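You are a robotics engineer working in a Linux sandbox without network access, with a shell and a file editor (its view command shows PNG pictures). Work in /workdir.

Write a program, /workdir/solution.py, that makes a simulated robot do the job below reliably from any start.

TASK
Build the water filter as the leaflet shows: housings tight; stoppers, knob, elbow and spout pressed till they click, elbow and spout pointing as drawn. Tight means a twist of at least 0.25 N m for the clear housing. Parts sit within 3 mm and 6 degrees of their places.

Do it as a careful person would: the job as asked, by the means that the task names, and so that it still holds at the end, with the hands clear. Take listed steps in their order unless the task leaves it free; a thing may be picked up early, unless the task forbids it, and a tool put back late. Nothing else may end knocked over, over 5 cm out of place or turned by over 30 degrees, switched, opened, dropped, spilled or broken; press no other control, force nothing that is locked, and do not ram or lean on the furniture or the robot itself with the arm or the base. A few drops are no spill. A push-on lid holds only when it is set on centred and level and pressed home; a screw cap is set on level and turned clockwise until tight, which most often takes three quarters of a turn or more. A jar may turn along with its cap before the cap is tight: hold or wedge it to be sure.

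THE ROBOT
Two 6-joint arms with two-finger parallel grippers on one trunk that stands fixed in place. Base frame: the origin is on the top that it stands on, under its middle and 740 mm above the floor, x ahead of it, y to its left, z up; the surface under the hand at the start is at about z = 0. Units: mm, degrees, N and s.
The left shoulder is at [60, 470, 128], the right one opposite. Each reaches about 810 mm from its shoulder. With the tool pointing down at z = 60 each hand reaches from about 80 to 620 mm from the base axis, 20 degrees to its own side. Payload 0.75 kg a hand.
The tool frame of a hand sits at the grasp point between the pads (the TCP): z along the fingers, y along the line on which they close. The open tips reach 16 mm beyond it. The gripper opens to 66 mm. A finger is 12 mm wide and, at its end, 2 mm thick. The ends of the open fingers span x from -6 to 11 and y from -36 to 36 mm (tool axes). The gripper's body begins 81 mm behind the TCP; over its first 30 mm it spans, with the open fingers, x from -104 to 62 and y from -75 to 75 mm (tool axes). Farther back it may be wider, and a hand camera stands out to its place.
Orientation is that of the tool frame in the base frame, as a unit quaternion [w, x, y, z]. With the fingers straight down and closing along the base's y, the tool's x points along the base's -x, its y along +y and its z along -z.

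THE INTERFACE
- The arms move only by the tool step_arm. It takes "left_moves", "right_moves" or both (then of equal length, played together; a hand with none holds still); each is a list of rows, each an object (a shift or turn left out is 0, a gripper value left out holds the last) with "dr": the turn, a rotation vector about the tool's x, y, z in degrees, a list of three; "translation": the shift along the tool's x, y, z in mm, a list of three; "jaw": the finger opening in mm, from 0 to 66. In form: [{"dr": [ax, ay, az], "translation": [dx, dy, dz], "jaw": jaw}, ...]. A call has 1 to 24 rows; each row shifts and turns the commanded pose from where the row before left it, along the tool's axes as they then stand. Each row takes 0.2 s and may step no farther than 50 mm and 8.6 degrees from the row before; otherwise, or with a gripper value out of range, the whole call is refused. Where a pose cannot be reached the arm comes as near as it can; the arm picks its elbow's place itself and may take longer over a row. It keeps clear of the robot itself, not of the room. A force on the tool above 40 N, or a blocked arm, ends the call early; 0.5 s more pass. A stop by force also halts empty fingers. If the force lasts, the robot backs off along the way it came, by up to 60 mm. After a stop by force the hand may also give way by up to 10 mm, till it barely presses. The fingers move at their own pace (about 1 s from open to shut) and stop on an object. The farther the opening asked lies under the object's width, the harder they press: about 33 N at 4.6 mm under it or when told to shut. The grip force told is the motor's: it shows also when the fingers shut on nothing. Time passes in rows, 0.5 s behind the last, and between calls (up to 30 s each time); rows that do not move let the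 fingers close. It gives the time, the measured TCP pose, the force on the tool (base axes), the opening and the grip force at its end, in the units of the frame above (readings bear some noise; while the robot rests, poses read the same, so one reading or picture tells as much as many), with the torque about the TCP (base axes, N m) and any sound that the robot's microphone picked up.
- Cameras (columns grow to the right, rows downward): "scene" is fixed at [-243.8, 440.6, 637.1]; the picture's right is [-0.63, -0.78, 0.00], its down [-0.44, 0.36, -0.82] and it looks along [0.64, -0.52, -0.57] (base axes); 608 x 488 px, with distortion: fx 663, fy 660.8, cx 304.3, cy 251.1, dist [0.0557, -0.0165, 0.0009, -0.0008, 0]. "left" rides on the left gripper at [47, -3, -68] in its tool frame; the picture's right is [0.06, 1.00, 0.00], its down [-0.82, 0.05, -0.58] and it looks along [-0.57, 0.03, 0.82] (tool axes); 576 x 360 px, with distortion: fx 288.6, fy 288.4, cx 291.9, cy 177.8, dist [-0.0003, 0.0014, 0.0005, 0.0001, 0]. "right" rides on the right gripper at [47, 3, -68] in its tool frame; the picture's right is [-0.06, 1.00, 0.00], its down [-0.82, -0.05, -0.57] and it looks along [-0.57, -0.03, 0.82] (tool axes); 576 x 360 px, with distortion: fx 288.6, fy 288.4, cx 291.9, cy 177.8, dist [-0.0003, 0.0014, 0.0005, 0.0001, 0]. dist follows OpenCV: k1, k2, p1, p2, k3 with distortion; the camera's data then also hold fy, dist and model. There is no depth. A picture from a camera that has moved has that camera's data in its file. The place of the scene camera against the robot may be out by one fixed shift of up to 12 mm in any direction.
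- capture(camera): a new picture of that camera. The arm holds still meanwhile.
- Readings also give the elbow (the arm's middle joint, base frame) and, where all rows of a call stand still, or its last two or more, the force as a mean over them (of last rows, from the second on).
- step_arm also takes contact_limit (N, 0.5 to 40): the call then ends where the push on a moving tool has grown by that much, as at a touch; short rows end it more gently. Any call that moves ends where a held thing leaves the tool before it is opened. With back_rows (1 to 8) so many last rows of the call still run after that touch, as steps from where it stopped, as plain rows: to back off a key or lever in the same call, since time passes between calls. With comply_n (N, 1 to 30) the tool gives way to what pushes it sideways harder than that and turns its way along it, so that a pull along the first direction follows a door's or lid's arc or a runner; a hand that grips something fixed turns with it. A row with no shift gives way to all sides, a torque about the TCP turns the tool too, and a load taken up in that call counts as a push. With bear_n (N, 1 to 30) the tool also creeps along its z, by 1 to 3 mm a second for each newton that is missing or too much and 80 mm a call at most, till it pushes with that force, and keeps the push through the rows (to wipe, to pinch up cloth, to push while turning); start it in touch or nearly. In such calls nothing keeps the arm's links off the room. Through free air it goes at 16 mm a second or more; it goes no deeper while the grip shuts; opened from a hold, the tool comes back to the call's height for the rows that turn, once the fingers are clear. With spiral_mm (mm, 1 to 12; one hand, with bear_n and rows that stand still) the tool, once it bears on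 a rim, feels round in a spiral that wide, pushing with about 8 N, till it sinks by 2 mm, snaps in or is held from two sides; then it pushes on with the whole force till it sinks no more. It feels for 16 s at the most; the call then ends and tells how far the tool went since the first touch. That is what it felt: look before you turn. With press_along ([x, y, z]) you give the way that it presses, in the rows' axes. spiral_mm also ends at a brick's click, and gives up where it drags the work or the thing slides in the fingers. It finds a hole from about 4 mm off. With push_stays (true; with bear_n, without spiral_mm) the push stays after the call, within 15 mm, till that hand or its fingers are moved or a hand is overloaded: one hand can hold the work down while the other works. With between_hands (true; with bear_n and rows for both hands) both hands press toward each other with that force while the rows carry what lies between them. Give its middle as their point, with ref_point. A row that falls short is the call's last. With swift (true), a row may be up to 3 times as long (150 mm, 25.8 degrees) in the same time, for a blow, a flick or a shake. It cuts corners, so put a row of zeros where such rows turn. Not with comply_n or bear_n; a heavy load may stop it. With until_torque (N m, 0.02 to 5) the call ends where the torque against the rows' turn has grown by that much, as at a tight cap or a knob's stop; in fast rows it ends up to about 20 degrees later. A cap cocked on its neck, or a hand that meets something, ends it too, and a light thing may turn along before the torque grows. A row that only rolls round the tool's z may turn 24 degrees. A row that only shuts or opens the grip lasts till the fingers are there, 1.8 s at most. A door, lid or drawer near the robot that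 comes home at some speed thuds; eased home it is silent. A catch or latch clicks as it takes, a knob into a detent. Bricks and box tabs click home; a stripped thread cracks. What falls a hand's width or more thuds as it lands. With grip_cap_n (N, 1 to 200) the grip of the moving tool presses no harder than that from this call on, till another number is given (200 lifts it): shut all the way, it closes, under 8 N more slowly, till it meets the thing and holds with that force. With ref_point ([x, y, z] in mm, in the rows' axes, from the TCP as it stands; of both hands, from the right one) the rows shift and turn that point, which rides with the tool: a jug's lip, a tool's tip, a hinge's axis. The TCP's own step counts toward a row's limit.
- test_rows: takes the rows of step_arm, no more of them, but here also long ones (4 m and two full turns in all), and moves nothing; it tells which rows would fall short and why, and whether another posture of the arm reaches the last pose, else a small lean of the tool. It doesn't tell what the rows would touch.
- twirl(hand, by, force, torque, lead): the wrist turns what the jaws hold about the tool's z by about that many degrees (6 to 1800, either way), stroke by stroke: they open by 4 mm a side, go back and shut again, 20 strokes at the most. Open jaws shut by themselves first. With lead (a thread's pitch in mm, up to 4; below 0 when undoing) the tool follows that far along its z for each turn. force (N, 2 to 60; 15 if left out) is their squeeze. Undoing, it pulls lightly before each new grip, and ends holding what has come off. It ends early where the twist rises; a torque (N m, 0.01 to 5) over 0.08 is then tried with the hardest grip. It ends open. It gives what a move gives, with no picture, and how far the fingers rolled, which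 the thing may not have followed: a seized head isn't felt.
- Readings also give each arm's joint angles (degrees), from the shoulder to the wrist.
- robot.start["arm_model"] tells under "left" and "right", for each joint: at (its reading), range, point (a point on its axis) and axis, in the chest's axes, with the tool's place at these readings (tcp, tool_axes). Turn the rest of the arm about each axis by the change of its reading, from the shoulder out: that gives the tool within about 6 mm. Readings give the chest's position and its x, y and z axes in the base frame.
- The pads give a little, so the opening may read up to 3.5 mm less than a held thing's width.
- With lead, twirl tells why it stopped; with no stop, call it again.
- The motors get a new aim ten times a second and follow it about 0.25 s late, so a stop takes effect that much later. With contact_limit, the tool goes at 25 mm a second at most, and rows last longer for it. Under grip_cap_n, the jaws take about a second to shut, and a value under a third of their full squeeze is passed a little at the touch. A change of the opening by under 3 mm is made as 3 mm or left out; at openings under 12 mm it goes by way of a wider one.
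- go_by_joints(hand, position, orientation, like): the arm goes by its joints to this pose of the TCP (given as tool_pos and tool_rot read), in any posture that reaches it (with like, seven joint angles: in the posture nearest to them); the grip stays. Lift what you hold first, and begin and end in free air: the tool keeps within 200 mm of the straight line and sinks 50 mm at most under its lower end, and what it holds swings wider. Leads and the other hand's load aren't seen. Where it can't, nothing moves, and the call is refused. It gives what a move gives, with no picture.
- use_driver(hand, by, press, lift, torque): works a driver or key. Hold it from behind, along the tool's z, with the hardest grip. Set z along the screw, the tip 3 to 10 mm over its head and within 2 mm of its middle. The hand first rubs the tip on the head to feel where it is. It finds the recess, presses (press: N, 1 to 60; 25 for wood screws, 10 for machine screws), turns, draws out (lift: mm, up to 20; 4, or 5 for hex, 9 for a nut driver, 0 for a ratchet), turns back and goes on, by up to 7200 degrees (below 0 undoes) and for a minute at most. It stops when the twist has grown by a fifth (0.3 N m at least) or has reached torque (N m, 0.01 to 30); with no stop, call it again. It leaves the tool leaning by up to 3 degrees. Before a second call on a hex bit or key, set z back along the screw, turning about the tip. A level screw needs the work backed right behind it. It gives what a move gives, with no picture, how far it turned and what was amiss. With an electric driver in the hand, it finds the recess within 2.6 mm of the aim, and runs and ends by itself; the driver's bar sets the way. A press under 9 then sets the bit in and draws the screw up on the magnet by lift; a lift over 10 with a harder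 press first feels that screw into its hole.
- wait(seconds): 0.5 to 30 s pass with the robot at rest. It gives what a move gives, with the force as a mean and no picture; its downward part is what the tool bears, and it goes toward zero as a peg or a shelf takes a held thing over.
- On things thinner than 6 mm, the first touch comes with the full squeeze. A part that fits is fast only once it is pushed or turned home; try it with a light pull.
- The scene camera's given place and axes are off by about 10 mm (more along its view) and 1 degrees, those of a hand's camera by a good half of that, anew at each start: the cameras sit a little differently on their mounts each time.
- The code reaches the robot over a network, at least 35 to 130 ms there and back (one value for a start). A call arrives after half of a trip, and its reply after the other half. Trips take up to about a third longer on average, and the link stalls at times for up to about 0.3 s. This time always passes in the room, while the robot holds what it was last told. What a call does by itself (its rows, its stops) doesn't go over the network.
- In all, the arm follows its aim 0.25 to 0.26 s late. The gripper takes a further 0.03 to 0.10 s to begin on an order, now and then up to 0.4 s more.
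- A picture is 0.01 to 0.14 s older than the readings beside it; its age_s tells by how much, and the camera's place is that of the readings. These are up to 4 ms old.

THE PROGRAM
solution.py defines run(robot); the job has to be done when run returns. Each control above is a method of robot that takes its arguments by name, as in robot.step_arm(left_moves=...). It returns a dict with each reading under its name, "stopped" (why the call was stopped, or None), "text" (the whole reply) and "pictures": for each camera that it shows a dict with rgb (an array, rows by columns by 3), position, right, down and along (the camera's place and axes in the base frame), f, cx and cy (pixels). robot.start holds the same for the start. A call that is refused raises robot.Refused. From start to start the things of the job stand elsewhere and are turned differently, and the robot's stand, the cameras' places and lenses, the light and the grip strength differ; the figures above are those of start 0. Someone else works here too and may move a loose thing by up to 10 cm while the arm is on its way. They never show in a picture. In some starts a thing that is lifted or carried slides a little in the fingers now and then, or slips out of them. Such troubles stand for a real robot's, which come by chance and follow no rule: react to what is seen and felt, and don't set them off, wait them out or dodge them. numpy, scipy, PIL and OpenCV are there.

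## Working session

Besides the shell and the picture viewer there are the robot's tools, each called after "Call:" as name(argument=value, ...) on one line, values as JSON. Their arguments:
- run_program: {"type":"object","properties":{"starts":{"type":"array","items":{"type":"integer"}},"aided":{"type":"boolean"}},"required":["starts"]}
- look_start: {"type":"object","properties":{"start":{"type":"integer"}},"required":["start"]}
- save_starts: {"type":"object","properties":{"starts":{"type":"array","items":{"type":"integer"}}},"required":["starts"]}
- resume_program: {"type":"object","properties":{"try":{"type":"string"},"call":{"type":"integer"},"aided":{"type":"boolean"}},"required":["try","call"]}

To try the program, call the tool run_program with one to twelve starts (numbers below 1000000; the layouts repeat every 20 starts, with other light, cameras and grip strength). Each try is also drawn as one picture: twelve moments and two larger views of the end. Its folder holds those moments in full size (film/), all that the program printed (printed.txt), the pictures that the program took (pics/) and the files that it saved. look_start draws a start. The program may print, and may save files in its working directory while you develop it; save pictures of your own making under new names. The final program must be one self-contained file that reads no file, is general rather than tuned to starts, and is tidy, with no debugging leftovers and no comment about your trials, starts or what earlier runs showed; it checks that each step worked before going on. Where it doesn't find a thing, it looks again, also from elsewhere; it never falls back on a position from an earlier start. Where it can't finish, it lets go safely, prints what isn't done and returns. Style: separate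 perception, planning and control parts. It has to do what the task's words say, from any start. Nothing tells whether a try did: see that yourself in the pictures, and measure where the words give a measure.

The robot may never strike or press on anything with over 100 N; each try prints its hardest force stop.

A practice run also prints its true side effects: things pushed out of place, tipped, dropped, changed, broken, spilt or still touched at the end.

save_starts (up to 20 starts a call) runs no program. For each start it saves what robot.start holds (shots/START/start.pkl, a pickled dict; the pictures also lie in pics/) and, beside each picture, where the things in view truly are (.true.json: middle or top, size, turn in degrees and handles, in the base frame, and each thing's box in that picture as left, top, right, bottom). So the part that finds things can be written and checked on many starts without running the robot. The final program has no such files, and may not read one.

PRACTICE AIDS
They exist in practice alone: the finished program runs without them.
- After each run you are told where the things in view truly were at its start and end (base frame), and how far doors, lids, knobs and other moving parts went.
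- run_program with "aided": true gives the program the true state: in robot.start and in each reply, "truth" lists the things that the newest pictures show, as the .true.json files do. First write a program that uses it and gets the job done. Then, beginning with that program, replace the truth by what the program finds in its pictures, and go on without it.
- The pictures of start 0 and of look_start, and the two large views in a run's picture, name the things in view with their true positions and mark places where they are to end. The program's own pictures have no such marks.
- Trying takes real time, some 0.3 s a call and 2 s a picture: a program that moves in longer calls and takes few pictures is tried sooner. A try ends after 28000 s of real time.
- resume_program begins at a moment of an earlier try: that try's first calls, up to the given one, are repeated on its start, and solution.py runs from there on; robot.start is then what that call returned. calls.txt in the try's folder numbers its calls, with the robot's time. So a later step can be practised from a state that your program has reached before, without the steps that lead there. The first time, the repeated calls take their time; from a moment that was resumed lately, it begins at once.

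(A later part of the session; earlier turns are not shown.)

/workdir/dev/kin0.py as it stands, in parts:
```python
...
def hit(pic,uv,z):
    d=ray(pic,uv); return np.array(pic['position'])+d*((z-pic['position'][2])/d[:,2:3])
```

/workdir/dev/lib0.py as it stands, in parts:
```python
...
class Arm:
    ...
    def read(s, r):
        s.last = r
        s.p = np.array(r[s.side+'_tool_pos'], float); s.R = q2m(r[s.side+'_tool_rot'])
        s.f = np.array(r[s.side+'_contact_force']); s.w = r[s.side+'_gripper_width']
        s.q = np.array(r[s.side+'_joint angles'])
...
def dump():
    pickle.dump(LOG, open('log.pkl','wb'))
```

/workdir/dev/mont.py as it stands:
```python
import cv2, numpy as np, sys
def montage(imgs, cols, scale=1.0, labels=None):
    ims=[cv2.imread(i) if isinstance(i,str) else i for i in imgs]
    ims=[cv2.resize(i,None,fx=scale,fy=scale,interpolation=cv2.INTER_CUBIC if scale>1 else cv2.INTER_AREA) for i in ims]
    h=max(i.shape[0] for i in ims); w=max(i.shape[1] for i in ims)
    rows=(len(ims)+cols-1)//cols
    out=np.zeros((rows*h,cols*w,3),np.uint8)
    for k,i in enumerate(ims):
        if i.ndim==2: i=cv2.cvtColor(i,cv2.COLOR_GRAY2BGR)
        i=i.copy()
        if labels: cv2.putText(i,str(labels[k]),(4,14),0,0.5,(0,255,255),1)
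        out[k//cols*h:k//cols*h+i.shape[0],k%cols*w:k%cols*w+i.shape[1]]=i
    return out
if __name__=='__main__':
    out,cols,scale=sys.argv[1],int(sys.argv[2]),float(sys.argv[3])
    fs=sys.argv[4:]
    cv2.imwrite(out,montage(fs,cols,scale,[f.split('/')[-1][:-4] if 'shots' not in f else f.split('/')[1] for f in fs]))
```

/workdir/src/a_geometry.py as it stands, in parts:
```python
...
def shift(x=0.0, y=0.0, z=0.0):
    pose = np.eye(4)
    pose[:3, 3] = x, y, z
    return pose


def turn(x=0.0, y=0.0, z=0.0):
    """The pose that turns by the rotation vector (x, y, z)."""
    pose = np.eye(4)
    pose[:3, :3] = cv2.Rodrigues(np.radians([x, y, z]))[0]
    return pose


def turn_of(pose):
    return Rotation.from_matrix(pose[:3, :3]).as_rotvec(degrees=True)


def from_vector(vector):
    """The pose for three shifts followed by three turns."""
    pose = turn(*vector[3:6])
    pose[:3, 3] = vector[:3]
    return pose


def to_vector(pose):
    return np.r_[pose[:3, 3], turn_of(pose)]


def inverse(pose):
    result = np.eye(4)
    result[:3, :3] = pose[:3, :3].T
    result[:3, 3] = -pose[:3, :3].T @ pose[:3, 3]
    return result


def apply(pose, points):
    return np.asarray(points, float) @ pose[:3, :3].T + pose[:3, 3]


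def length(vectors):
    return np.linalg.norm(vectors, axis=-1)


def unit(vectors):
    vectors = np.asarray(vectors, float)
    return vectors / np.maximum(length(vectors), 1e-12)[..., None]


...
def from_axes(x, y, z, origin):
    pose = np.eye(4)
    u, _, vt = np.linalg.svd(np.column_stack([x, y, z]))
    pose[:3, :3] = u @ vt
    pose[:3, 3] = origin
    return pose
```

View /workdir/view/a.jpg

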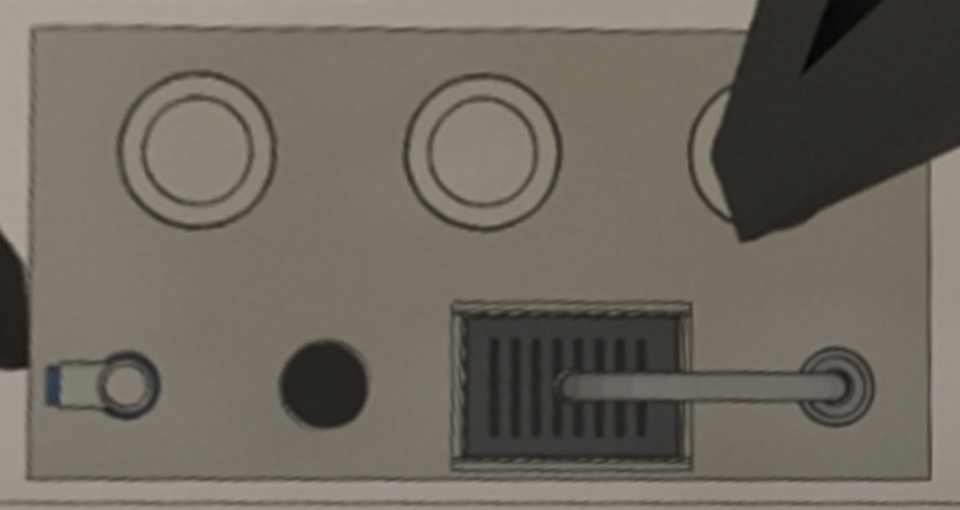

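```bash
cd /workdir && cat > src/b_shapes.py <<'E'


# =============================================================================
# Shapes: solids, the outlines that they show to an eye, and what they hide.
# =============================================================================

class Cylinder:
    """A cylinder from end a to end b. It may show its rims ("a", "b") and its sides ("s").

    With a bore it is a tube; "A" and "B" are then the bore's rims. Only a tube that
    is "open" can be seen through.
    """

    def __init__(self, a, b, radius, shows="abs", bore=0.0, is_open=False, hides=True):
        self.a, self.b = np.array(a, float), np.array(b, float)
        self.radius, self.bore, self.shows = radius, bore, shows
        self.is_open, self.hides = is_open, hides
        self.height = length(self.b - self.a)
        self.axis = (self.b - self.a) / self.height
        self.u = unit(np.cross(self.axis, np.eye(3)[np.argmin(np.abs(self.axis))]))
        self.v = np.cross(self.axis, self.u)

    def _circle(self, middle, radius, spacing):
        angles = np.linspace(0, 2 * np.pi, max(12, int(2 * np.pi * radius / spacing)), endpoint=False)
        cos, sin = np.cos(angles)[:, None], np.sin(angles)[:, None]
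        return middle + radius * (cos * self.u + sin * self.v), cos * self.v - sin * self.u

    def outline(self, eye, spacing):
        rims = {"a": (self.a, self.radius), "b": (self.b, self.radius),
                "A": (self.a, self.bore), "B": (self.b, self.bore)}
        pieces = [self._circle(*rims[name], spacing) for name in self.shows if name in rims]
        across = eye - self.a - ((eye - self.a) @ self.axis) * self.axis
        if "s" in self.shows and length(across) > 1.05 * self.radius:
            cos = self.radius / length(across)
            count = max(1, int(self.height / spacing))
            along = self.a + np.outer((np.arange(count) + 0.5) / count, self.b - self.a)
            for sign in (-1, 1):
                out = cos * unit(across) + sign * np.sqrt(1 - cos ** 2) * np.cross(self.axis, unit(across))
                pieces.append((along + self.radius * out, np.tile(self.axis, (count, 1))))
        return pieces

    def _within(self, radius, start, rays):
        """The stretch of each ray that lies within this radius of the axis."""
        flat_start = start - (start @ self.axis) * self.axis
        flat = rays - np.outer(rays @ self.axis, self.axis)
        a, b = (flat * flat).sum(1) + 1e-12, flat @ flat_start
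        root = np.sqrt(np.maximum(b * b - a * (flat_start @ flat_start - radius ** 2), 0.0))
        return (-b - root) / a, (-b + root) / a

    def blocks(self, eye, points, grow):
        start, rays = eye - self.a, points - eye
        rise = rays @ self.axis + 1e-12
        ends = (np.array([[-grow], [self.height + grow]]) - start @ self.axis) / rise
        near, far = self._within(self.radius + grow, start, rays)
        near = np.maximum(np.maximum(near, ends.min(0)), 0.0)
        far = np.minimum(np.minimum(far, ends.max(0)), 1.0)
        blocked = far > near
        if self.is_open:
            hole_near, hole_far = self._within(self.bore - grow, start, rays)
            blocked &= (near < hole_near) | (far > hole_far)
        return blocked

    def distance(self, points):
        along = (points - self.a) @ self.axis
        radial = length(points - self.a - along[..., None] * self.axis) - self.radius
        beyond = np.abs(along - self.height / 2) - self.height / 2
        outside = np.hypot(np.maximum(radial, 0), np.maximum(beyond, 0))
        return outside + np.minimum(np.maximum(radial, beyond), 0)


class Box:
    """A box between two corners. It may show its top ("t"), foot ("f") and upright ("u") edges."""

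    def __init__(self, low, high, shows="tfu", hides=True):
        self.low, self.high = np.array(low, float), np.array(high, float)
        self.shows, self.hides = shows, hides

    def outline(self, eye, spacing):
        (x0, y0, z0), (x1, y1, z1) = self.low, self.high
        corners = [(x0, y0), (x1, y0), (x1, y1), (x0, y1)]
        pieces = []
        for here, there in zip(corners, corners[1:] + corners[:1]):
            edges = {"t": ((*here, z1), (*there, z1)), "f": ((*here, z0), (*there, z0)),
                     "u": ((*here, z0), (*here, z1))}
            pieces += [straight_piece(*edges[name], spacing) for name in self.shows]
        return pieces

    def blocks(self, eye, points, grow):
        rays = points - eye + 1e-12
        first, second = (self.low - grow - eye) / rays, (self.high + grow - eye) / rays
        near, far = np.minimum(first, second).max(1), np.maximum(first, second).min(1)
        return np.minimum(far, 1.0) > np.maximum(near, 0.0)

    def distance(self, points):
        beyond = np.maximum(self.low - points, points - self.high)
        return length(np.maximum(beyond, 0)) + np.minimum(beyond.max(-1), 0)


def straight_piece(start, end, spacing):
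    start, end = np.array(start, float), np.array(end, float)
    count = max(1, int(length(end - start) / spacing))
    return (start + np.outer((np.arange(count) + 0.5) / count, end - start),
            np.tile(unit(end - start), (count, 1)))


def hidden_by(solids, eye, points, grow):
    hidden = np.zeros(len(points), bool)
    for solid in solids:
        if solid.hides:
            hidden |= solid.blocks(eye, points, grow)
    return hidden


def outline_of(solids, eye, spacing):
    """Points and tangents of the edges of these solids that the eye can see."""
    pieces = [piece for solid in solids for piece in solid.outline(eye, spacing)]
    points, tangents = (np.vstack(column) for column in zip(*pieces))
    seen = ~hidden_by(solids, eye, points, -0.15)
    return points[seen], tangents[seen]
E
cat > dev/trk0.py <<'E'
import pickle, sys
exec(open('/workdir/src/a_geometry.py').read()); exec(open('/workdir/src/b_shapes.py').read())
sys.path.insert(0,'/workdir/dev')
from mont import montage
np.set_printoptions(precision=2, suppress=True, linewidth=200)
class View:
    def __init__(s,pic,mask=None):
        s.rgb=pic['rgb']; s.im=cv2.GaussianBlur(s.rgb.astype(np.float32),(0,0),0.7)
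        s.f=np.array([pic['f'],pic['fy']]); s.c=np.array([pic['cx'],pic['cy']]); s.dist=np.array(pic['dist'])
        s.pose=from_axes(pic['right'],pic['down'],pic['along'],pic['position'])
        s.gx=cv2.Scharr(s.im,-1,1,0)/32; s.gy=cv2.Scharr(s.im,-1,0,1)/32
        s.free=np.ones(s.rgb.shape[:2],np.float32) if mask is None else (~mask).astype(np.float32)
        s.free[:2]=0;s.free[-2:]=0;s.free[:,:2]=0;s.free[:,-2:]=0
    def project(s,P):
        n=P[...,:2]/np.maximum(P[...,2:3],1e-3); n=np.clip(n,-3,3); x,y=n[...,0],n[...,1]; r2=x*x+y*y; k1,k2,p1,p2,_=s.dist
        g=1+k1*r2+k2*r2*r2
        return np.stack([x*g+2*p1*x*y+p2*(r2+2*x*x), y*g+p1*(r2+2*y*y)+2*p2*x*y],-1)*s.f+s.c
    def samp(s,im,uv):
        uv=uv.astype(np.float32); return cv2.remap(im,uv[...,0],uv[...,1],cv2.INTER_LINEAR,borderValue=0)
    def normals(s,P,T):
        uv=s.project(P); t=unit(s.project(P+0.05*T)-uv); return uv,np.c_[-t[:,1],t[:,0]]
    def edges(s,uv,n,rng):
        d=np.arange(-rng-1,rng+1.01,0.5); g=uv[:,None]+d[None,:,None]*n[:,None]
        gx,gy=s.samp(s.gx,g),s.samp(s.gy,g)
        a=length(gx*n[:,None,0:1]+gy*n[:,None,1:2]); b=length(-gx*n[:,None,1:2]+gy*n[:,None,0:1])
        fr=s.samp(s.free,g)>0.99
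        pk=(a[:,1:-1]>=a[:,:-2])&(a[:,1:-1]>a[:,2:])&fr[:,1:-1]&(a[:,1:-1]>1.8*b[:,1:-1])
        sc=pk*np.sqrt(a[:,1:-1])*np.exp(-0.5*(d[1:-1]/rng)**2)
        k=sc.argmax(1)+1; i=np.arange(len(uv)); l,m,r=a[i,k-1],a[i,k],a[i,k+1]
        off=d[k]+0.25*(l-r)/np.minimum(l-2*m+r,-1e-6)
        w=np.clip((m-4)/14,0,1)*(sc.max(1)>0)
        return np.where(w>0,off,0),w
def contour(v,solids,T,px=4):
    eye=inverse(T)[:3,3]
    P,Tn=outline_of(solids,eye,max(0.6,length(T[:3,3])*px/288))
    Pc=apply(T,P); uv,n=v.normals(Pc,Tn@T[:3,:3].T)
    ok=(Pc[:,2]>15)&(v.samp(v.free,uv[:,None])[:,0]>0.99)
    return P[ok],uv[ok],n[ok]
def refine(v,solids,T,rngs=(10,6,4,3,2,2),prior=(30,5)):
    T0=T
    for rng in rngs:
        P,uv,n=contour(v,solids,T); off,w=v.edges(uv,n,rng); tg=uv+off[:,None]*n
        for it in range(4):
            Pc=apply(T,P); u0=v.project(Pc); r=((tg-u0)*n).sum(1)
            J=np.stack([((v.project(apply(from_vector(e),Pc))-u0)*n).sum(1)/.01 for e in np.eye(6)*.01],1)
            W=w/(1+(r/(rng/4))**2)**1.5; L=np.diag(np.repeat(1/np.square(prior),3))
            T=from_vector(np.linalg.solve(J.T@(W[:,None]*J)+L,J.T@(W*r)-L@to_vector(T@inverse(T0))))@T
    return T,dict(P=P,tg=tg,n=n,w=w,r=r,W=W,H=J.T@(W[:,None]*J),score=np.mean((w>.1)&(abs(r)<1)))
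def coarse(v,solids,T,rng=40,step=2):
    P,uv,n=contour(v,solids,T,8)
    d=np.arange(-rng,rng+1,step); D=np.stack(np.meshgrid(d,d),-1).reshape(-1,2)
    g=uv[:,None]+D[None]
    gx=v.samp(cv2.GaussianBlur(v.gx*v.free[...,None],(0,0),1.5),g); gy=v.samp(cv2.GaussianBlur(v.gy*v.free[...,None],(0,0),1.5),g)
    a=length(gx*n[:,None,0:1]+gy*n[:,None,1:2]); b=length(-gx*n[:,None,1:2]+gy*n[:,None,0:1])
    sc=(np.minimum(a,10)-np.minimum(b,10)).mean(0); k=sc.argmax()
    m=uv.mean(0); a=unit(np.r_[(m-v.c)/v.f,1]); b=unit(np.r_[(m+D[k]-v.c)/v.f,1])
    return turn(*np.degrees(np.cross(a,b)))@T,sc[k]
def draw(v,items,scale=2,px=4):
    im=cv2.resize(v.rgb[:,:,::-1],None,fx=scale,fy=scale,interpolation=cv2.INTER_CUBIC)
    for solids,T in items:
        P,uv,n=contour(v,solids,T,px)
        for u in uv: cv2.circle(im,tuple(np.round(((u+.5)*scale-.5)*16).astype(int).tolist()),12,(0,0,255),-1,cv2.LINE_AA,4)
    return im
E
cat > /tmp/t.py <<'E'
exec(open('dev/trk0.py').read())
L=pickle.load(open('runs/005_start11/log.pkl','rb'))
masks={}
for side in ('left','right'):
    m=np.sort([l[3]['rgb'].mean(2) for l in L if l[1]==side and l[0]!='jaw'],0)[-3]<105
    masks[side]=cv2.dilate(m.astype(np.uint8),np.ones((9,9)))>0
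pickle.dump(masks,open('/tmp/masks.pkl','wb'))
top=32
B=[Box([-150,-75,0],[150,75,top],'t')]
for x in (-95,0,95): B+=[Cylinder([x,35,top],[x,35,48],20,'bs'),Cylinder([x,35,48],[x,35,66],5,'bs')]
B+=[Cylinder([-118,-44,top],[-118,-44,44],11,'absB',5),Cylinder([-52,-44,top],[-52,-44,37],11,'abs'),Cylinder([-52,-44,37],[-52,-44,47],3.5,''),Cylinder([118,-44,top],[118,-44,48],13,'bB',6)]
W=shift(293,7,0)@turn(z=26)
ims=[]
for i in (0,3,6,8,10,20):
    v=View(L[i][3],masks[L[i][1]]); T0=inverse(v.pose)@W
    T,sc=coarse(v,B,T0); T,o=refine(v,B,T)
    print(i,sc,o['score'],to_vector(T0@inverse(T)))
    ims.append(draw(v,[(B,T)],1.6)[:400])
cv2.imwrite('view/a.jpg',montage(ims,2),[1,92])
E
python3 /tmp/t.py
```

```text
0 3.5562998812964413 0.39457831325301207 [13.67  6.22  5.46 -2.    3.15 -1.2 ]
3 3.994900303150715 0.49514563106796117 [ 6.62 -4.36  0.7  -4.48  1.6  -2.87]
6 4.236193143809071 0.5899705014749262 [ 2.06  9.4  -2.68  1.26 -2.6  -3.64]
8 2.931997308982037 0.6565349544072948 [ 2.33 -1.71  1.57 -0.16 -1.45 -4.37]
10 3.399460103718905 0.6925465838509317 [ 1.97  5.74 -0.77  1.86 -1.76 -3.77]
20 3.312289814612551 0.5852842809364549 [-3.06 14.34 -0.13  4.62  0.33 -2.7 ]
```

View /workdir/view/a.jpg

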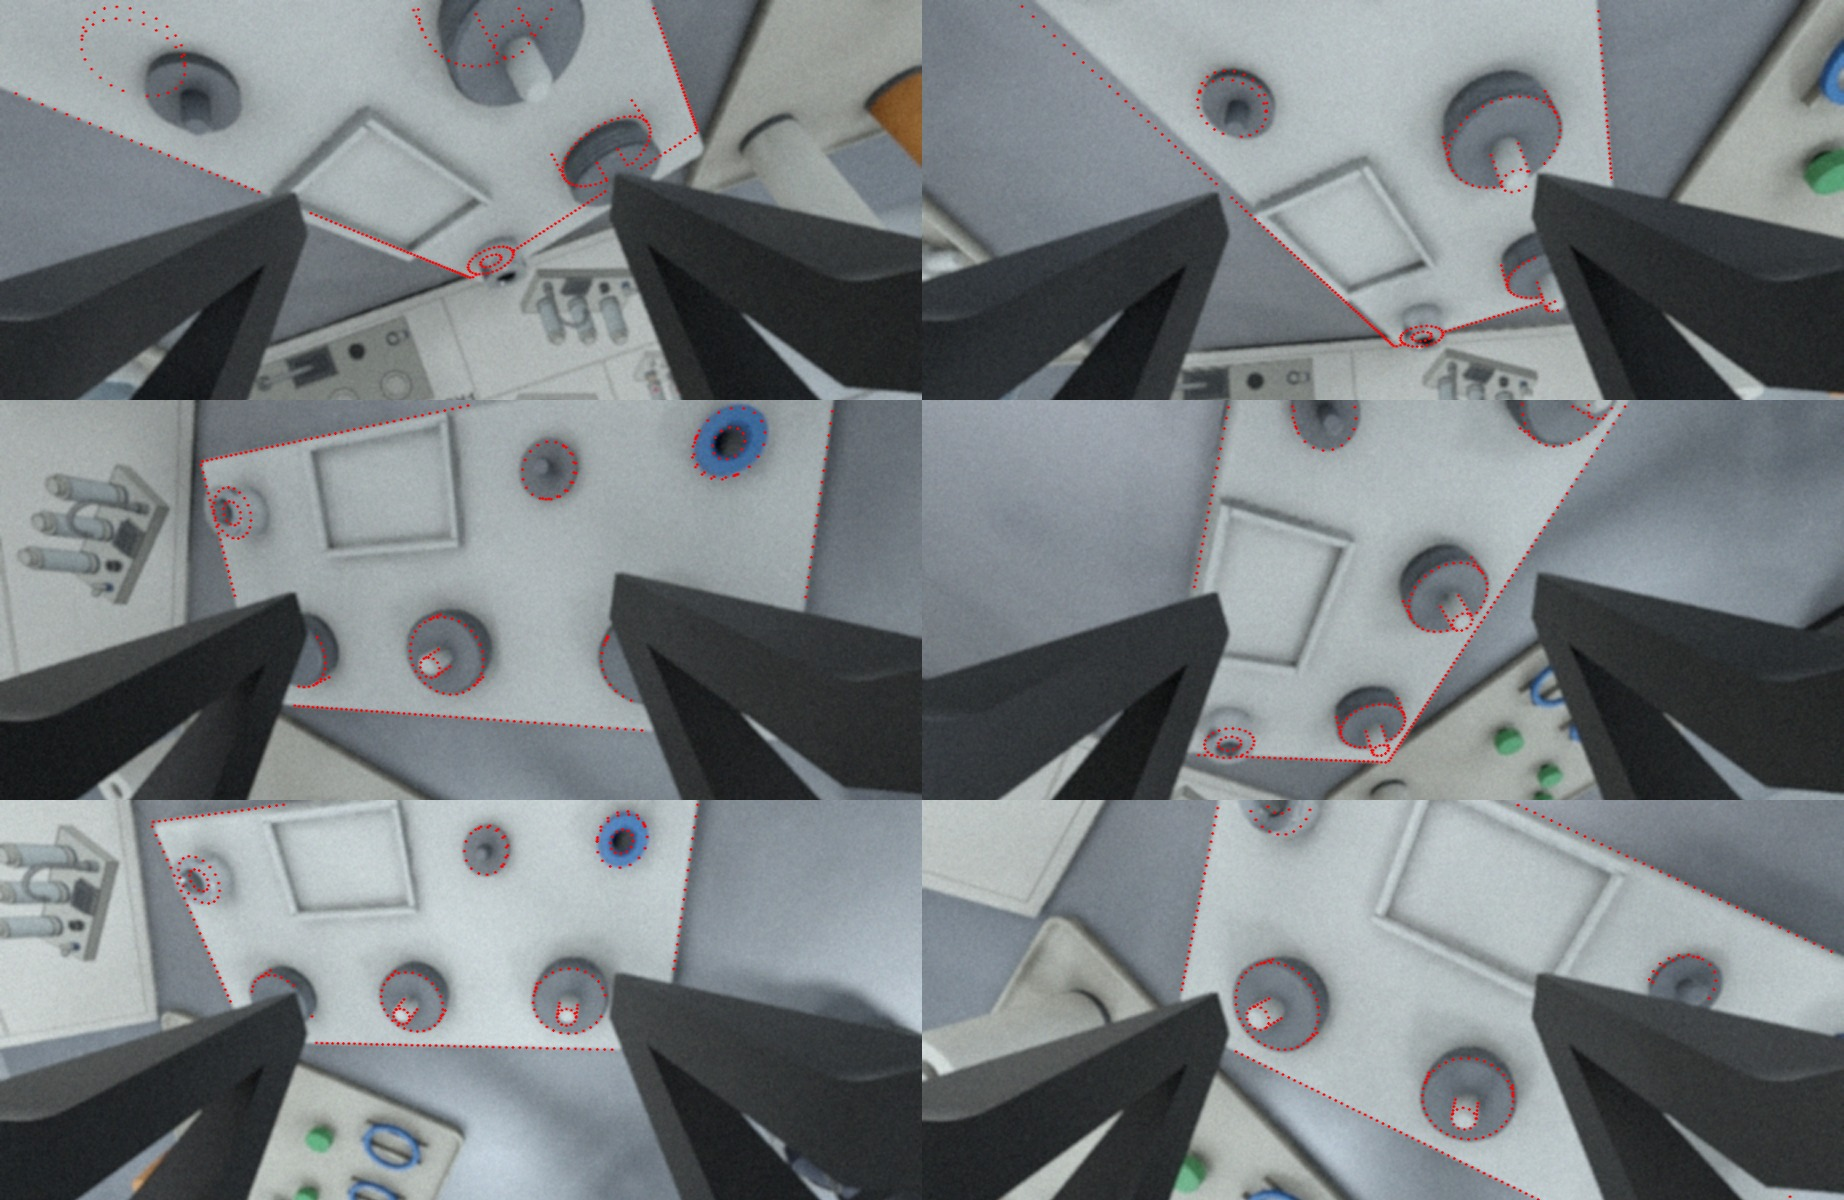

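```bash
cd /workdir && cat >> dev/trk0.py <<'E'
def strength(v,solids,T,px=2):
    P,uv,n=contour(v,solids,T,px)
    if len(P)==0: return np.zeros(0)
    g=uv[:,None]; gx,gy=v.samp(v.gx,g)[:,0],v.samp(v.gy,g)[:,0]
    return length(gx*n[:,0:1]+gy*n[:,1:2])
def tune(par,build,vts,keys,span=1.5,N=9):
    for k in keys:
        ds=np.linspace(-span,span,N); sc=[]
        for d in ds:
            S=build({**par,k:par[k]+d},k); sc.append(np.mean(np.sqrt(np.concatenate([strength(v,S,T) for v,T in vts]))))
        i=int(np.clip(np.argmax(sc),1,N-2)); l,m,r=sc[i-1:i+2]
        par[k]=round(float(par[k]+ds[i]+np.clip(0.5*(l-r)/min(l-2*m+r,-1e-9),-1,1)*(ds[1]-ds[0])),2)
    return par
def multi(v,B,T0,N=6,rng=np.random.default_rng(0),sd=(5,5,5,2,2,2.5)):
    best=None
    for k in range(N):
        T=from_vector(rng.normal(size=6)*sd*(k>0))@T0
        try:
            T,sc=coarse(v,B,T,36,3); T,o=refine(v,B,T,(20,14,10,6,4,3,2,2))
        except Exception as e: continue
        if best is None or o['score']>best[1]['score']: best=(T,o)
        if best[1]['score']>0.7: break
    return best
E
cat > dev/fitbase.py <<'E'
exec(open('dev/trk0.py').read())
L=pickle.load(open('runs/005_start11/log.pkl','rb'))
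masks=pickle.load(open('/tmp/masks.pkl','rb'))
par=dict(top=32,nr=20,nf=32,nh=48,pr=5,ph=66,ih=44,ir=11,ib=5,vr=11,vh=37,sr=13,sh=48,sb=6,hx=150,hy=75,fx=40,fy=28,fh=38,gx=36,gy=24,fc=30,vs=3.5,vt=47,ny=35,nx=95,ix=-118,iy=-44,vx=-52,sx=118)
def build(p,k=None):
    top=p['top']; G={}
    G['top hx hy']=[Box([-p['hx'],-p['hy'],0],[p['hx'],p['hy'],top],'t',hides=False)]
    G['nr nf nh pr ph nx ny']=[c for x in (-p['nx'],0,p['nx']) for c in (Cylinder([x,p['ny'],p['nf']],[x,p['ny'],p['nh']],p['nr'],'abs'),Cylinder([x,p['ny'],p['nh']],[x,p['ny'],p['ph']],p['pr'],'bs'))]
    y=p['iy']; top=p['nf']
    G['ih ir ib ix iy']=[Cylinder([p['ix'],y,top],[p['ix'],y,p['ih']],p['ir'],'absB',p['ib'])]
    G['vr vh vs vt vx']=[Cylinder([p['vx'],y,top],[p['vx'],y,p['vh']],p['vr'],'abs'),Cylinder([p['vx'],y,p['vh']],[p['vx'],y,p['vt']],p['vs'],'bs' if k else '')]
    G['sr sh sb sx']=[Cylinder([p['sx'],y,top],[p['sx'],y,p['sh']],p['sr'],'absB',p['sb'])]
    if k: G['fx fy fh gx gy fc']=[Box([p['fc']-p['fx'],y-p['fy'],top],[p['fc']+p['fx'],y+p['fy'],p['fh']],'t',hides=False),Box([p['fc']-p['gx'],y-p['gy'],top],[p['fc']+p['gx'],y+p['gy'],p['fh']],'t',hides=False)]
    return [s for n,g in G.items() if k is None or k in n.split() for s in g]
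W=shift(293,7,0)@turn(z=26)
ix=[i for i,l in enumerate(L) if l[0]!='jaw']
V={i:View(L[i][3],masks[L[i][1]]) for i in ix}
B=build(par); R={i:multi(V[i],B,inverse(V[i].pose)@W) for i in ix}
for it in range(4):
    print(np.array([R[i][1]['score'] for i in ix]))  if it in(0,3) else 0
    good=sorted(ix,key=lambda i:-R[i][1]['score'])[:50]
    par=tune(par,build,[(V[i],R[i][0]) for i in good],[k for k in par if k not in('nx',)],2.5 if it<2 else 1); print(par)
    B=build(par)
    for i in ix:
        R[i]=refine(V[i],B,R[i][0],(4,3,2,2))
        if R[i][1]['score']<0.65:
            r=multi(V[i],B,inverse(V[i].pose)@W)
            if r[1]['score']>R[i][1]['score']: R[i]=r
pickle.dump((par,R),open('/tmp/base11.pkl','wb'))
E
time python3 dev/fitbase.py
```

```text
[0.65 0.58 0.67 0.62 0.61 0.71 0.59 0.59 0.69 0.66 0.7  0.69 0.69 0.69 0.68 0.7  0.61 0.73 0.6  0.64 0.62 0.71 0.64 0.63 0.68 0.64 0.62 0.61 0.6  0.62 0.74 0.64 0.64 0.59 0.63 0.59 0.63 0.62 0.69
 0.63 0.45 0.48 0.51 0.48 0.46 0.73 0.61 0.69 0.63 0.62 0.63 0.7  0.69 0.59 0.68 0.67 0.62 0.66 0.66 0.67 0.61 0.66 0.6  0.6  0.6  0.69 0.62 0.65 0.55 0.51 0.64 0.64 0.63 0.62 0.64 0.29 0.59 0.54
 0.45 0.62 0.32 0.67 0.44 0.61 0.62 0.67 0.65 0.67 0.67 0.66 0.62 0.56]
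{'top': 31.74, 'nr': 20.66, 'nf': 33.03, 'nh': 48.22, 'pr': 4.71, 'ph': 64.59, 'ih': 46.15, 'ir': 10.76, 'ib': 4.87, 'vr': 12.2, 'vh': 34.5, 'sr': 13.1, 'sh': 50.5, 'sb': 6.5, 'hx': 149.96, 'hy': 75.01, 'fx': 37.5, 'fy': 25.5, 'fh': 37.29, 'gx': 36.66, 'gy': 24.79, 'fc': 29.4, 'vs': 3.58, 'vt': 47.75, 'ny': 34.85, 'nx': 95, 'ix': -118.43, 'iy': -44.05, 'vx': -52.52, 'sx': 119.05}
{'top': 31.56, 'nr': 20.79, 'nf': 33.54, 'nh': 48.38, 'pr': 4.93, 'ph': 64.3, 'ih': 46.21, 'ir': 10.86, 'ib': 4.89, 'vr': 12.55, 'vh': 34.67, 'sr': 13.43, 'sh': 51.38, 'sb': 6.75, 'hx': 149.92, 'hy': 75.03, 'fx': 37.07, 'fy': 24.64, 'fh': 36.92, 'gx': 37.38, 'gy': 24.82, 'fc': 29.49, 'vs': 3.54, 'vt': 47.78, 'ny': 34.72, 'nx': 95, 'ix': -118.42, 'iy': -44.01, 'vx': -52.41, 'sx': 118.74}
{'top': 31.47, 'nr': 20.83, 'nf': 33.92, 'nh': 48.6, 'pr': 5.05, 'ph': 64.08, 'ih': 46.26, 'ir': 10.93, 'ib': 4.92, 'vr': 12.63, 'vh': 34.51, 'sr': 13.52, 'sh': 51.71, 'sb': 6.88, 'hx': 149.93, 'hy': 75.02, 'fx': 37.27, 'fy': 24.74, 'fh': 36.55, 'gx': 37.41, 'gy': 24.8, 'fc': 29.69, 'vs': 3.62, 'vt': 47.71, 'ny': 34.62, 'nx': 95, 'ix': -118.32, 'iy': -43.99, 'vx': -52.33, 'sx': 118.54}
[0.76 0.77 0.67 0.72 0.79 0.84 0.75 0.82 0.8  0.81 0.82 0.84 0.84 0.83 0.85 0.84 0.75 0.81 0.75 0.73 0.83 0.75 0.8  0.74 0.79 0.82 0.79 0.82 0.8  0.79 0.81 0.85 0.75 0.7  0.76 0.77 0.75 0.75 0.81
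 0.79 0.55 0.58 0.57 0.56 0.54 0.85 0.74 0.7  0.75 0.76 0.78 0.82 0.83 0.67 0.78 0.77 0.77 0.78 0.78 0.78 0.79 0.77 0.8  0.83 0.77 0.79 0.84 0.89 0.83 0.81 0.77 0.78 0.77 0.79 0.78 0.73 0.86 0.79
 0.43 0.82 0.73 0.82 0.66 0.75 0.82 0.87 0.85 0.86 0.86 0.84 0.83 0.73]
{'top': 31.41, 'nr': 20.86, 'nf': 34.17, 'nh': 48.79, 'pr': 5.1, 'ph': 64.34, 'ih': 46.38, 'ir': 10.95, 'ib': 4.92, 'vr': 12.67, 'vh': 34.79, 'sr': 13.49, 'sh': 52.12, 'sb': 6.79, 'hx': 149.94, 'hy': 75.0, 'fx': 37.39, 'fy': 24.91, 'fh': 36.72, 'gx': 37.36, 'gy': 24.85, 'fc': 29.67, 'vs': 3.81, 'vt': 48.02, 'ny': 34.53, 'nx': 95, 'ix': -118.25, 'iy': -43.97, 'vx': -52.26, 'sx': 118.31}<string>:19: RuntimeWarning: invalid value encountered in divide

real	1m46.987s
user	1m43.589s
sys	0m4.622s
```

```bash
cd /workdir && cat >> dev/trk0.py <<'E'
SH={'left':np.array([60,470,128.]),'right':np.array([60,-470,128.])}
SG={'left':-1,'right':1}
def frames(side,q):
    s=SG[side]
    F=[shift(*SH[side])@turn(z=s*q[0])]
    F.append(F[-1]@turn(y=q[1])); F.append(F[-1]@shift(60,0,300)@turn(y=q[2])); F.append(F[-1]@shift(z=200)@turn(z=s*q[3]))
    F.append(F[-1]@shift(z=100)@turn(y=q[4])); F.append(F[-1]@shift(z=199.8)@turn(z=s*q[5])); return F
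def mount(side):
    s=SG[side]; return from_axes([-.06*s,.9982,0],[-.8165,-.049*s,-.575],[-.574,-.035*s,.818],[47,3*s,-68.6])
def toolpose(r,side):
    q=r[side+'_tool_rot']; T=shift(*r[side+'_tool_pos']); T[:3,:3]=Rotation.from_quat([q[1],q[2],q[3],q[0]]).as_matrix(); return T
def joints(r,side): return np.array(r[side+'_joint angles'])[[0,1,3,4,5,6]]
E
cat > dev/fitkin.py <<'E'
exec(open('dev/trk0.py').read())
from scipy.optimize import least_squares
L=pickle.load(open('runs/005_start11/log.pkl','rb'))
par,R=pickle.load(open('/tmp/base11.pkl','rb'))
W=shift(293,7,0)@turn(z=26)
for side in ('right','left'):
    ix=[i for i in R if L[i][1]==side and R[i][1]['score']>0.68]
    Q=[joints(L[i][2],side) for i in ix]
    C=[from_axes(L[i][3]['right'],L[i][3]['down'],L[i][3]['along'],L[i][3]['position']) for i in ix]
    d=np.array([to_vector(inverse(frames(side,q)[-1])@toolpose(L[i][2],side)) for q,i in zip(Q,ix)]); print('tool vs fk',d.mean(0),d.std(0))
    d=np.array([to_vector(inverse(frames(side,q)[-1])@c@inverse(mount(side))) for q,c in zip(Q,C)]); print('cam vs fk',d.mean(0),d.std(0))
    Tt=[W@inverse(R[i][0])@inverse(mount(side)) for i in ix]
    if side=='right':
      for i,q,t,c in list(zip(ix,Q,Tt,C))[:32]:
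        f=c@inverse(mount(side)); print(i,L[i][0][:3],np.round(q),'world',t[:3,3]-f[:3,3],turn_of(t@inverse(f)),'tool',to_vector(inverse(f)@t))
E
python3 dev/fitkin.py
```

```text
tool vs fk [ 0.19  0.07 -0.22  0.01 -0.04  0.05] [0.28 0.38 0.24 0.06 0.06 0.07]
cam vs fk [-0.19 -0.12 -0.27 -0.02 -0.05  0.15] [0.38 0.46 0.4  0.08 0.09 0.09]
0 bas [ 76.  20.  88. -28.  58. 103.] world [-3.2   9.99  8.01] [-1.8  -3.58  2.52] tool [ 2.33 11.02 -6.87 -0.47 -3.03 -3.6 ]
1 bas [ 48.   6. 100.  25.  51. -89.] world [-4.61 -0.25 -2.59] [-2.8  -3.45  2.11] tool [-1.47  4.68  2.   -0.06  3.31 -3.63]
2 bas [ 80.  18.  79. -26.  74.  77.] world [-1.76 11.34  7.69] [-1.84 -4.34  2.03] tool [-3.4  11.65 -6.59  1.23 -3.96 -3.03]
3 bas [ 74.  19.  85. -15.  66.  78.] world [0.65 8.64 6.62] [-2.2  -4.19  2.23] tool [-2.38  9.25 -5.25  1.48 -3.88 -3.17]
4 bas [ 63.  26.  70.  -3.  74. -32.] world [-2.6   5.07  1.94] [-2.09 -4.43  1.54] tool [-5.48  1.9  -1.62  4.01  2.2  -2.32]
5 bas [ 78.  24.  57. -12.  96.  39.] world [-1.24  9.29  2.41] [-1.53 -4.62  0.77] tool [-5.    7.84 -2.66  3.84 -2.9  -1.05]
6 bas [ 77.  24.  70. -22.  87. -31.] world [-2.82  7.07  4.52] [-1.03 -4.47  1.85] tool [-6.45 -1.26 -5.93  4.27  1.91 -1.62]
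7 bas [ 60.  42.  44.   5. 103. -11.] world [0.36 6.23 0.64] [-2.77 -4.38  1.15] tool [-5.92  1.68 -1.19  5.12  1.36 -0.37]
8 bas [55. 13. 89. 19. 66. -2.] world [ 0.79  2.63 -0.8 ] [-2.83 -3.53  2.12] tool [-2.28  0.67  1.59  4.01  0.76 -2.89]
9 bas [51. 30. 50. 12. 94. -7.] world [-0.4   6.28  0.44] [-3.22 -3.67  0.6 ] tool [-5.21  3.45  0.89  4.7   1.1  -0.96]
10 bas [ 70.   9.  80.  -6.  82. -41.] world [-0.65  4.24  3.25] [-1.54 -4.27  1.4 ] tool [-4.36 -1.45 -2.8   3.34  2.65 -2.08]
11 rep [ 70.   9.  80.  -6.  82. -41.] world [-0.81  4.28  2.96] [-1.51 -4.28  1.43] tool [-4.41 -1.32 -2.55  3.34  2.64 -2.12]
12 rep [ 70.   9.  80.  -6.  82. -41.] world [-0.71  3.95  2.94] [-1.51 -4.39  1.32] tool [-4.07 -1.27 -2.56  3.47  2.68 -2.01]
13 rep [ 70.   9.  80.  -6.  82. -41.] world [-0.82  4.33  3.04] [-1.52 -4.38  1.34] tool [-4.48 -1.33 -2.61  3.45  2.68 -2.05]
14 rep [ 70.   9.  81.  -6.  82. -41.] world [-0.68  4.14  2.65] [-1.58 -4.36  1.43] tool [-4.22 -1.3  -2.26  3.42  2.73 -2.12]
15 bas [63. 31. 63. -5. 77. 37.] world [-0.76  7.56  2.94] [-2.66 -4.28  1.37] tool [-3.13  7.19 -2.18  3.97 -2.59 -2.19]
16 bas [63. 14. 93. -4. 50. 18.] world [-2.04  5.75  4.67] [-2.68 -3.56  2.73] tool [-4.3   5.7  -2.82  2.99 -0.25 -4.28]
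17 bas [ 65.   8.  99. -14.  48.   1.] world [-3.97  7.3   3.39] [-1.87 -3.84  2.53] tool [-6.83  5.48 -1.98  2.76 -0.25 -4.12]
18 bas [ 65.  34.  58.   4.  99. -18.] world [0.17 5.79 1.01] [-2.48 -4.68  1.42] tool [-5.56  0.67 -1.79  5.07  2.05 -0.4 ]
19 bas [ 56.  34.  45.  17. 103.  31.] world [ 1.93  7.32 -0.43] [-3.37 -3.61  0.71] tool [-5.27  5.4   0.77  4.76 -1.48 -0.22]
20 bas [ 64.  33.  57.  -9.  81. -75.] world [-2.36  4.31  3.06] [-2.03 -4.05  1.6 ] tool [-4.25 -2.33 -3.17  1.33  4.01 -2.29]
21 bas [ 62.  19.  87.  -6.  54. -20.] world [-4.06  5.84  2.6 ] [-2.24 -3.95  2.4 ] tool [-6.13  4.06 -1.81  3.19  1.18 -3.85]
22 bas [71. 19. 64. -4. 87. 79.] world [1.76 9.22 4.45] [-2.53 -4.15  0.87] tool [-0.77  9.99 -2.74  1.77 -4.25 -1.79]
23 bas [ 47.  -2. 108.  20.  46. -61.] world [-3.69  1.92 -0.41] [-3.01 -3.22  2.3 ] tool [-2.11  3.52  0.8   1.06  2.68 -4.05]
24 bas [54. 21. 66. 11. 87. -0.] world [1.49 5.25 1.14] [-3.1  -3.64  1.22] tool [-5.19  2.02 -0.24  4.62  0.65 -1.59]
25 bas [ 57.  40.  47.  15. 105. -50.] world [ 0.5   3.6  -0.99] [-2.71 -3.93  1.11] tool [-3.17 -1.94  0.6   2.77  4.04  0.03]
26 rep [ 57.  42.  46.  15. 106. -51.] world [ 0.85  3.71 -0.6 ] [-2.83 -3.91  1.59] tool [-3.19 -2.16  0.04  2.68  4.31 -0.29]
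27 rep [ 57.  40.  47.  16. 105. -50.] world [ 0.19  3.9  -0.87] [-2.76 -3.92  1.2 ] tool [-3.57 -1.71  0.59  2.75  4.11 -0.03]
28 rep [ 57.  41.  47.  16. 105. -50.] world [ 0.57  3.74 -0.85] [-2.69 -3.92  1.22] tool [-3.28 -2.02  0.44  2.73  4.07 -0.07]
29 rep [ 57.  41.  47.  15. 105. -51.] world [ 0.56  3.93 -0.98] [-2.81 -3.97  1.27] tool [-3.46 -2.11  0.53  2.74  4.21 -0.04]
30 bas [ 72.  -7. 109.  -2.  54.  15.] world [-0.39  4.49  3.52] [-1.6  -3.83  2.47] tool [-4.65  2.87 -1.67  2.79 -0.51 -3.91]
31 bas [ 67.  37.  52.  -7.  87. -46.] world [-3.07  4.75  1.82] [-1.85 -4.47  1.35] tool [-5.49  0.7  -2.15  3.44  3.28 -1.64]
tool vs fk [ 0.09 -0.16 -0.28 -0.01 -0.05 -0.04] [0.35 0.43 0.34 0.06 0.05 0.05]
cam vs fk [ 0.64 -0.18 -0.21  0.05 -0.01  0.07] [0.45 0.46 0.47 0.1  0.09 0.09]
```

```bash
cd /workdir && cat > dev/fitkin.py <<'E'
exec(open('dev/trk0.py').read())
from scipy.optimize import least_squares
L=pickle.load(open('runs/005_start11/log.pkl','rb'))
par,R=pickle.load(open('/tmp/base11.pkl','rb'))
W=shift(293,7,0)@turn(z=26)
MASS=[(1,[20,0,270],0.80),(2,[0,0,105],0.32),(3,[0,0,50],0.41),(4,[0,0,45],0.12),(5,[-10,0,-120],0.65)]
def torque(side,q):
    F=frames(side,q); ax=[2,1,1,2,1,2]; tau=np.zeros(6)
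    for j,c,m in MASS:
        p=apply(F[j],c)
        for k in range(j+1): tau[k]+=np.cross(p-F[k][:3,3],[0,0,-9.81e-3*m])@F[k][:3,ax[k]]*(SG[side] if ax[k]==2 else 1)
    return tau
for side in ('right','left'):
    ix=[i for i in R if L[i][1]==side and R[i][1]['score']>0.72]
    Q=[joints(L[i][2],side) for i in ix]; TP=[toolpose(L[i][2],side) for i in ix]
    C=[from_axes(L[i][3]['right'],L[i][3]['down'],L[i][3]['along'],L[i][3]['position']) for i in ix]
    d=np.array([to_vector(inverse(t)@c@inverse(mount(side))) for t,c in zip(TP,C)]); print('cam vs tool',d.mean(0),d.std(0))
    TAU=[torque(side,q) for q in Q]; D=[inverse(frames(side,q)[-1])@t for q,t in zip(Q,TP)]
    CH=[np.linalg.cholesky(np.linalg.inv(np.linalg.inv(R[i][1]['H'])*1.0+np.diag([.2,.2,.2,.05,.05,.05])**2)).T for i in ix]
    def err(x):
        return [to_vector(inverse(frames(side,q+x[:6]+x[6:12]*t)[-1]@d@mount(side)@from_vector(x[12:18]))@W@from_vector(x[18:24])@inverse(R[i][0])) for i,q,t,d in zip(ix,Q,TAU,D)]
    for name,sd in (('off',[3]*6+[1e-4]*6+[5]*3+[1]*3+[.3,.3,1,.01,.01,.3]),('off+flex',[3]*6+[1]*6+[5]*3+[1]*3+[.3,.3,1,.01,.01,.3]),('all',[3]*6+[1]*6+[5]*3+[1]*3+[5,5,5,2,2,.3])):
        s=least_squares(lambda x:np.r_[np.concatenate([c@e for c,e in zip(CH,err(x))]),x/sd],np.zeros(24),loss='soft_l1')
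        e=np.array(err(s.x)); sg=np.sqrt(np.diag(np.linalg.inv(s.jac.T@s.jac)))
        print(side,name,'cost',s.cost,len(ix),'res',e.std(0),'\n  off',s.x[:6],'flex',s.x[6:12],'mount',s.x[12:18],'base',s.x[18:],'\n  sd',sg)
    print(np.mean(TAU,0),np.std(TAU,0))
E
python3 dev/fitkin.py
```

```text
cam vs tool [-0.39 -0.19 -0.06 -0.02 -0.    0.1 ] [0.26 0.3  0.35 0.09 0.09 0.08]
right off cost 213.36583019110282 51 res [0.89 0.88 0.5  0.2  0.2  0.12] 
  off [ 1.54  0.35 -0.09 -3.92 -0.21  0.42] flex [ 0. -0. -0. -0. -0.  0.] mount [ 3.2   4.48 -4.43 -0.03 -0.23 -0.35] base [-3.24 -0.38  1.99  0.6   0.02 -0.05] 
  sd [0.09 0.08 0.06 0.03 0.06 0.99 0.   0.   0.   0.   0.   0.   0.81 0.21 0.2  0.04 0.57 0.81 0.54 0.6  0.65 0.07 0.03 0.11]
right off+flex cost 211.1499472129693 51 res [0.87 0.91 0.5  0.2  0.2  0.11] 
  off [ 1.5   0.57  0.22 -3.92 -0.2   0.44] flex [ 0.   -0.02 -0.12 -0.28 -0.05  0.42] mount [ 3.21  4.85 -4.89 -0.01 -0.23 -0.36] base [-2.71 -0.35  2.42  0.6   0.01 -0.1 ] 
  sd [0.09 0.15 0.56 0.03 0.06 1.   1.   0.01 0.15 0.18 0.19 0.88 0.81 0.31 0.38 0.04 0.57 0.81 0.69 0.56 0.83 0.07 0.02 0.12]
right all cost 119.6831107084951 51 res [0.86 0.87 0.43 0.18 0.2  0.12] 
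  off [ 1.57  0.44  0.1  -3.8  -0.19  0.4 ] flex [-0.   -0.01 -0.06 -0.15 -0.02 -0.09] mount [ 3.03  4.57 -4.69 -0.05 -0.22 -0.2 ] base [-4.01  0.52  2.02  0.83  0.22 -0.1 ] 
  sd [0.29 0.26 0.53 0.03 0.06 0.96 1.   0.01 0.14 0.25 0.18 0.82 0.79 0.32 0.44 0.04 0.55 0.78 1.71 2.17 2.51 0.16 0.19 0.29]
[ 0.    7.27  3.65 -0.    0.09 -0.  ] [0.   1.2  0.09 0.14 0.1  0.01]
cam vs tool [ 0.55 -0.01  0.07  0.06  0.04  0.11] [0.34 0.21 0.39 0.09 0.09 0.08]
left off cost 129.103144759599 30 res [0.7  1.34 0.53 0.31 0.17 0.14] 
  off [-2.94 -0.81 -0.5   5.41  3.45 -1.27] flex [ 0.  0. -0.  0.  0.  0.] mount [ 2.5  -0.59 -1.41  0.49  0.25  0.07] base [-0.03 -0.63  2.58  0.   -0.13  0.66] 
  sd [0.05 0.08 0.08 0.04 0.07 0.96 0.   0.   0.   0.   0.   0.   0.83 0.32 0.31 0.05 0.55 0.79 0.3  0.28 0.74 0.01 0.08 0.1 ]
left off+flex cost 128.9714802835832 30 res [0.69 1.32 0.53 0.3  0.16 0.14] 
  off [-2.94 -0.82 -0.32  5.41  3.45 -1.28] flex [-0.    0.   -0.05  0.07  0.11 -0.  ] mount [ 2.47 -0.71 -1.27  0.48  0.26  0.07] base [-0.03 -0.59  2.39  0.   -0.15  0.66] 
  sd [0.05 0.17 0.72 0.05 0.07 0.96 1.   0.01 0.19 0.2  0.26 0.93 0.84 0.44 0.5  0.06 0.55 0.79 0.3  0.47 0.99 0.01 0.08 0.1 ]
left all cost 78.95134025017936 30 res [0.61 1.19 0.4  0.28 0.14 0.12] 
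  off [-2.37 -0.02 -0.14  5.2   3.35 -1.27] flex [-0.   -0.01 -0.13  0.53  0.61 -0.4 ] mount [ 2.02 -1.13  0.33  0.59  0.36  0.24] base [-3.65 -0.13 -5.35  0.68 -0.54  0.08] 
  sd [0.3  0.23 0.56 0.04 0.07 0.99 1.   0.01 0.15 0.24 0.24 1.   0.85 0.43 0.52 0.05 0.57 0.81 2.71 0.69 2.22 0.2  0.06 0.29]
[ 0.    6.78  3.62 -0.13  0.07  0.01] [0.   1.26 0.08 0.17 0.09 0.01]
```

```bash
cd /workdir && cat > /tmp/t.py <<'E'
exec(open('dev/fitbase.py').read().split('W=shift')[0])
par,R=pickle.load(open('/tmp/base11.pkl','rb'))
B=build(par)
L0=pickle.load(open('runs/004_start0/log.pkl','rb'))
ps=[r['pictures']['right'] for t,r in L0 if t=='part' and 'right' in r['pictures']]
a=ps[1]['rgb'][::-1,::-1,::-1]; b=ps[2]['rgb'][::-1,::-1,::-1]
c=cv2.imread('shots/10/pics/000_scene.png')
cv2.imwrite('view/a.jpg',montage([a[195:360,0:250],a[195:360,230:480],b[135:300,170:420],c[170:335,220:470]],2,3.6),[1,92])
E
python3 /tmp/t.py
```

```text
(no output)
```

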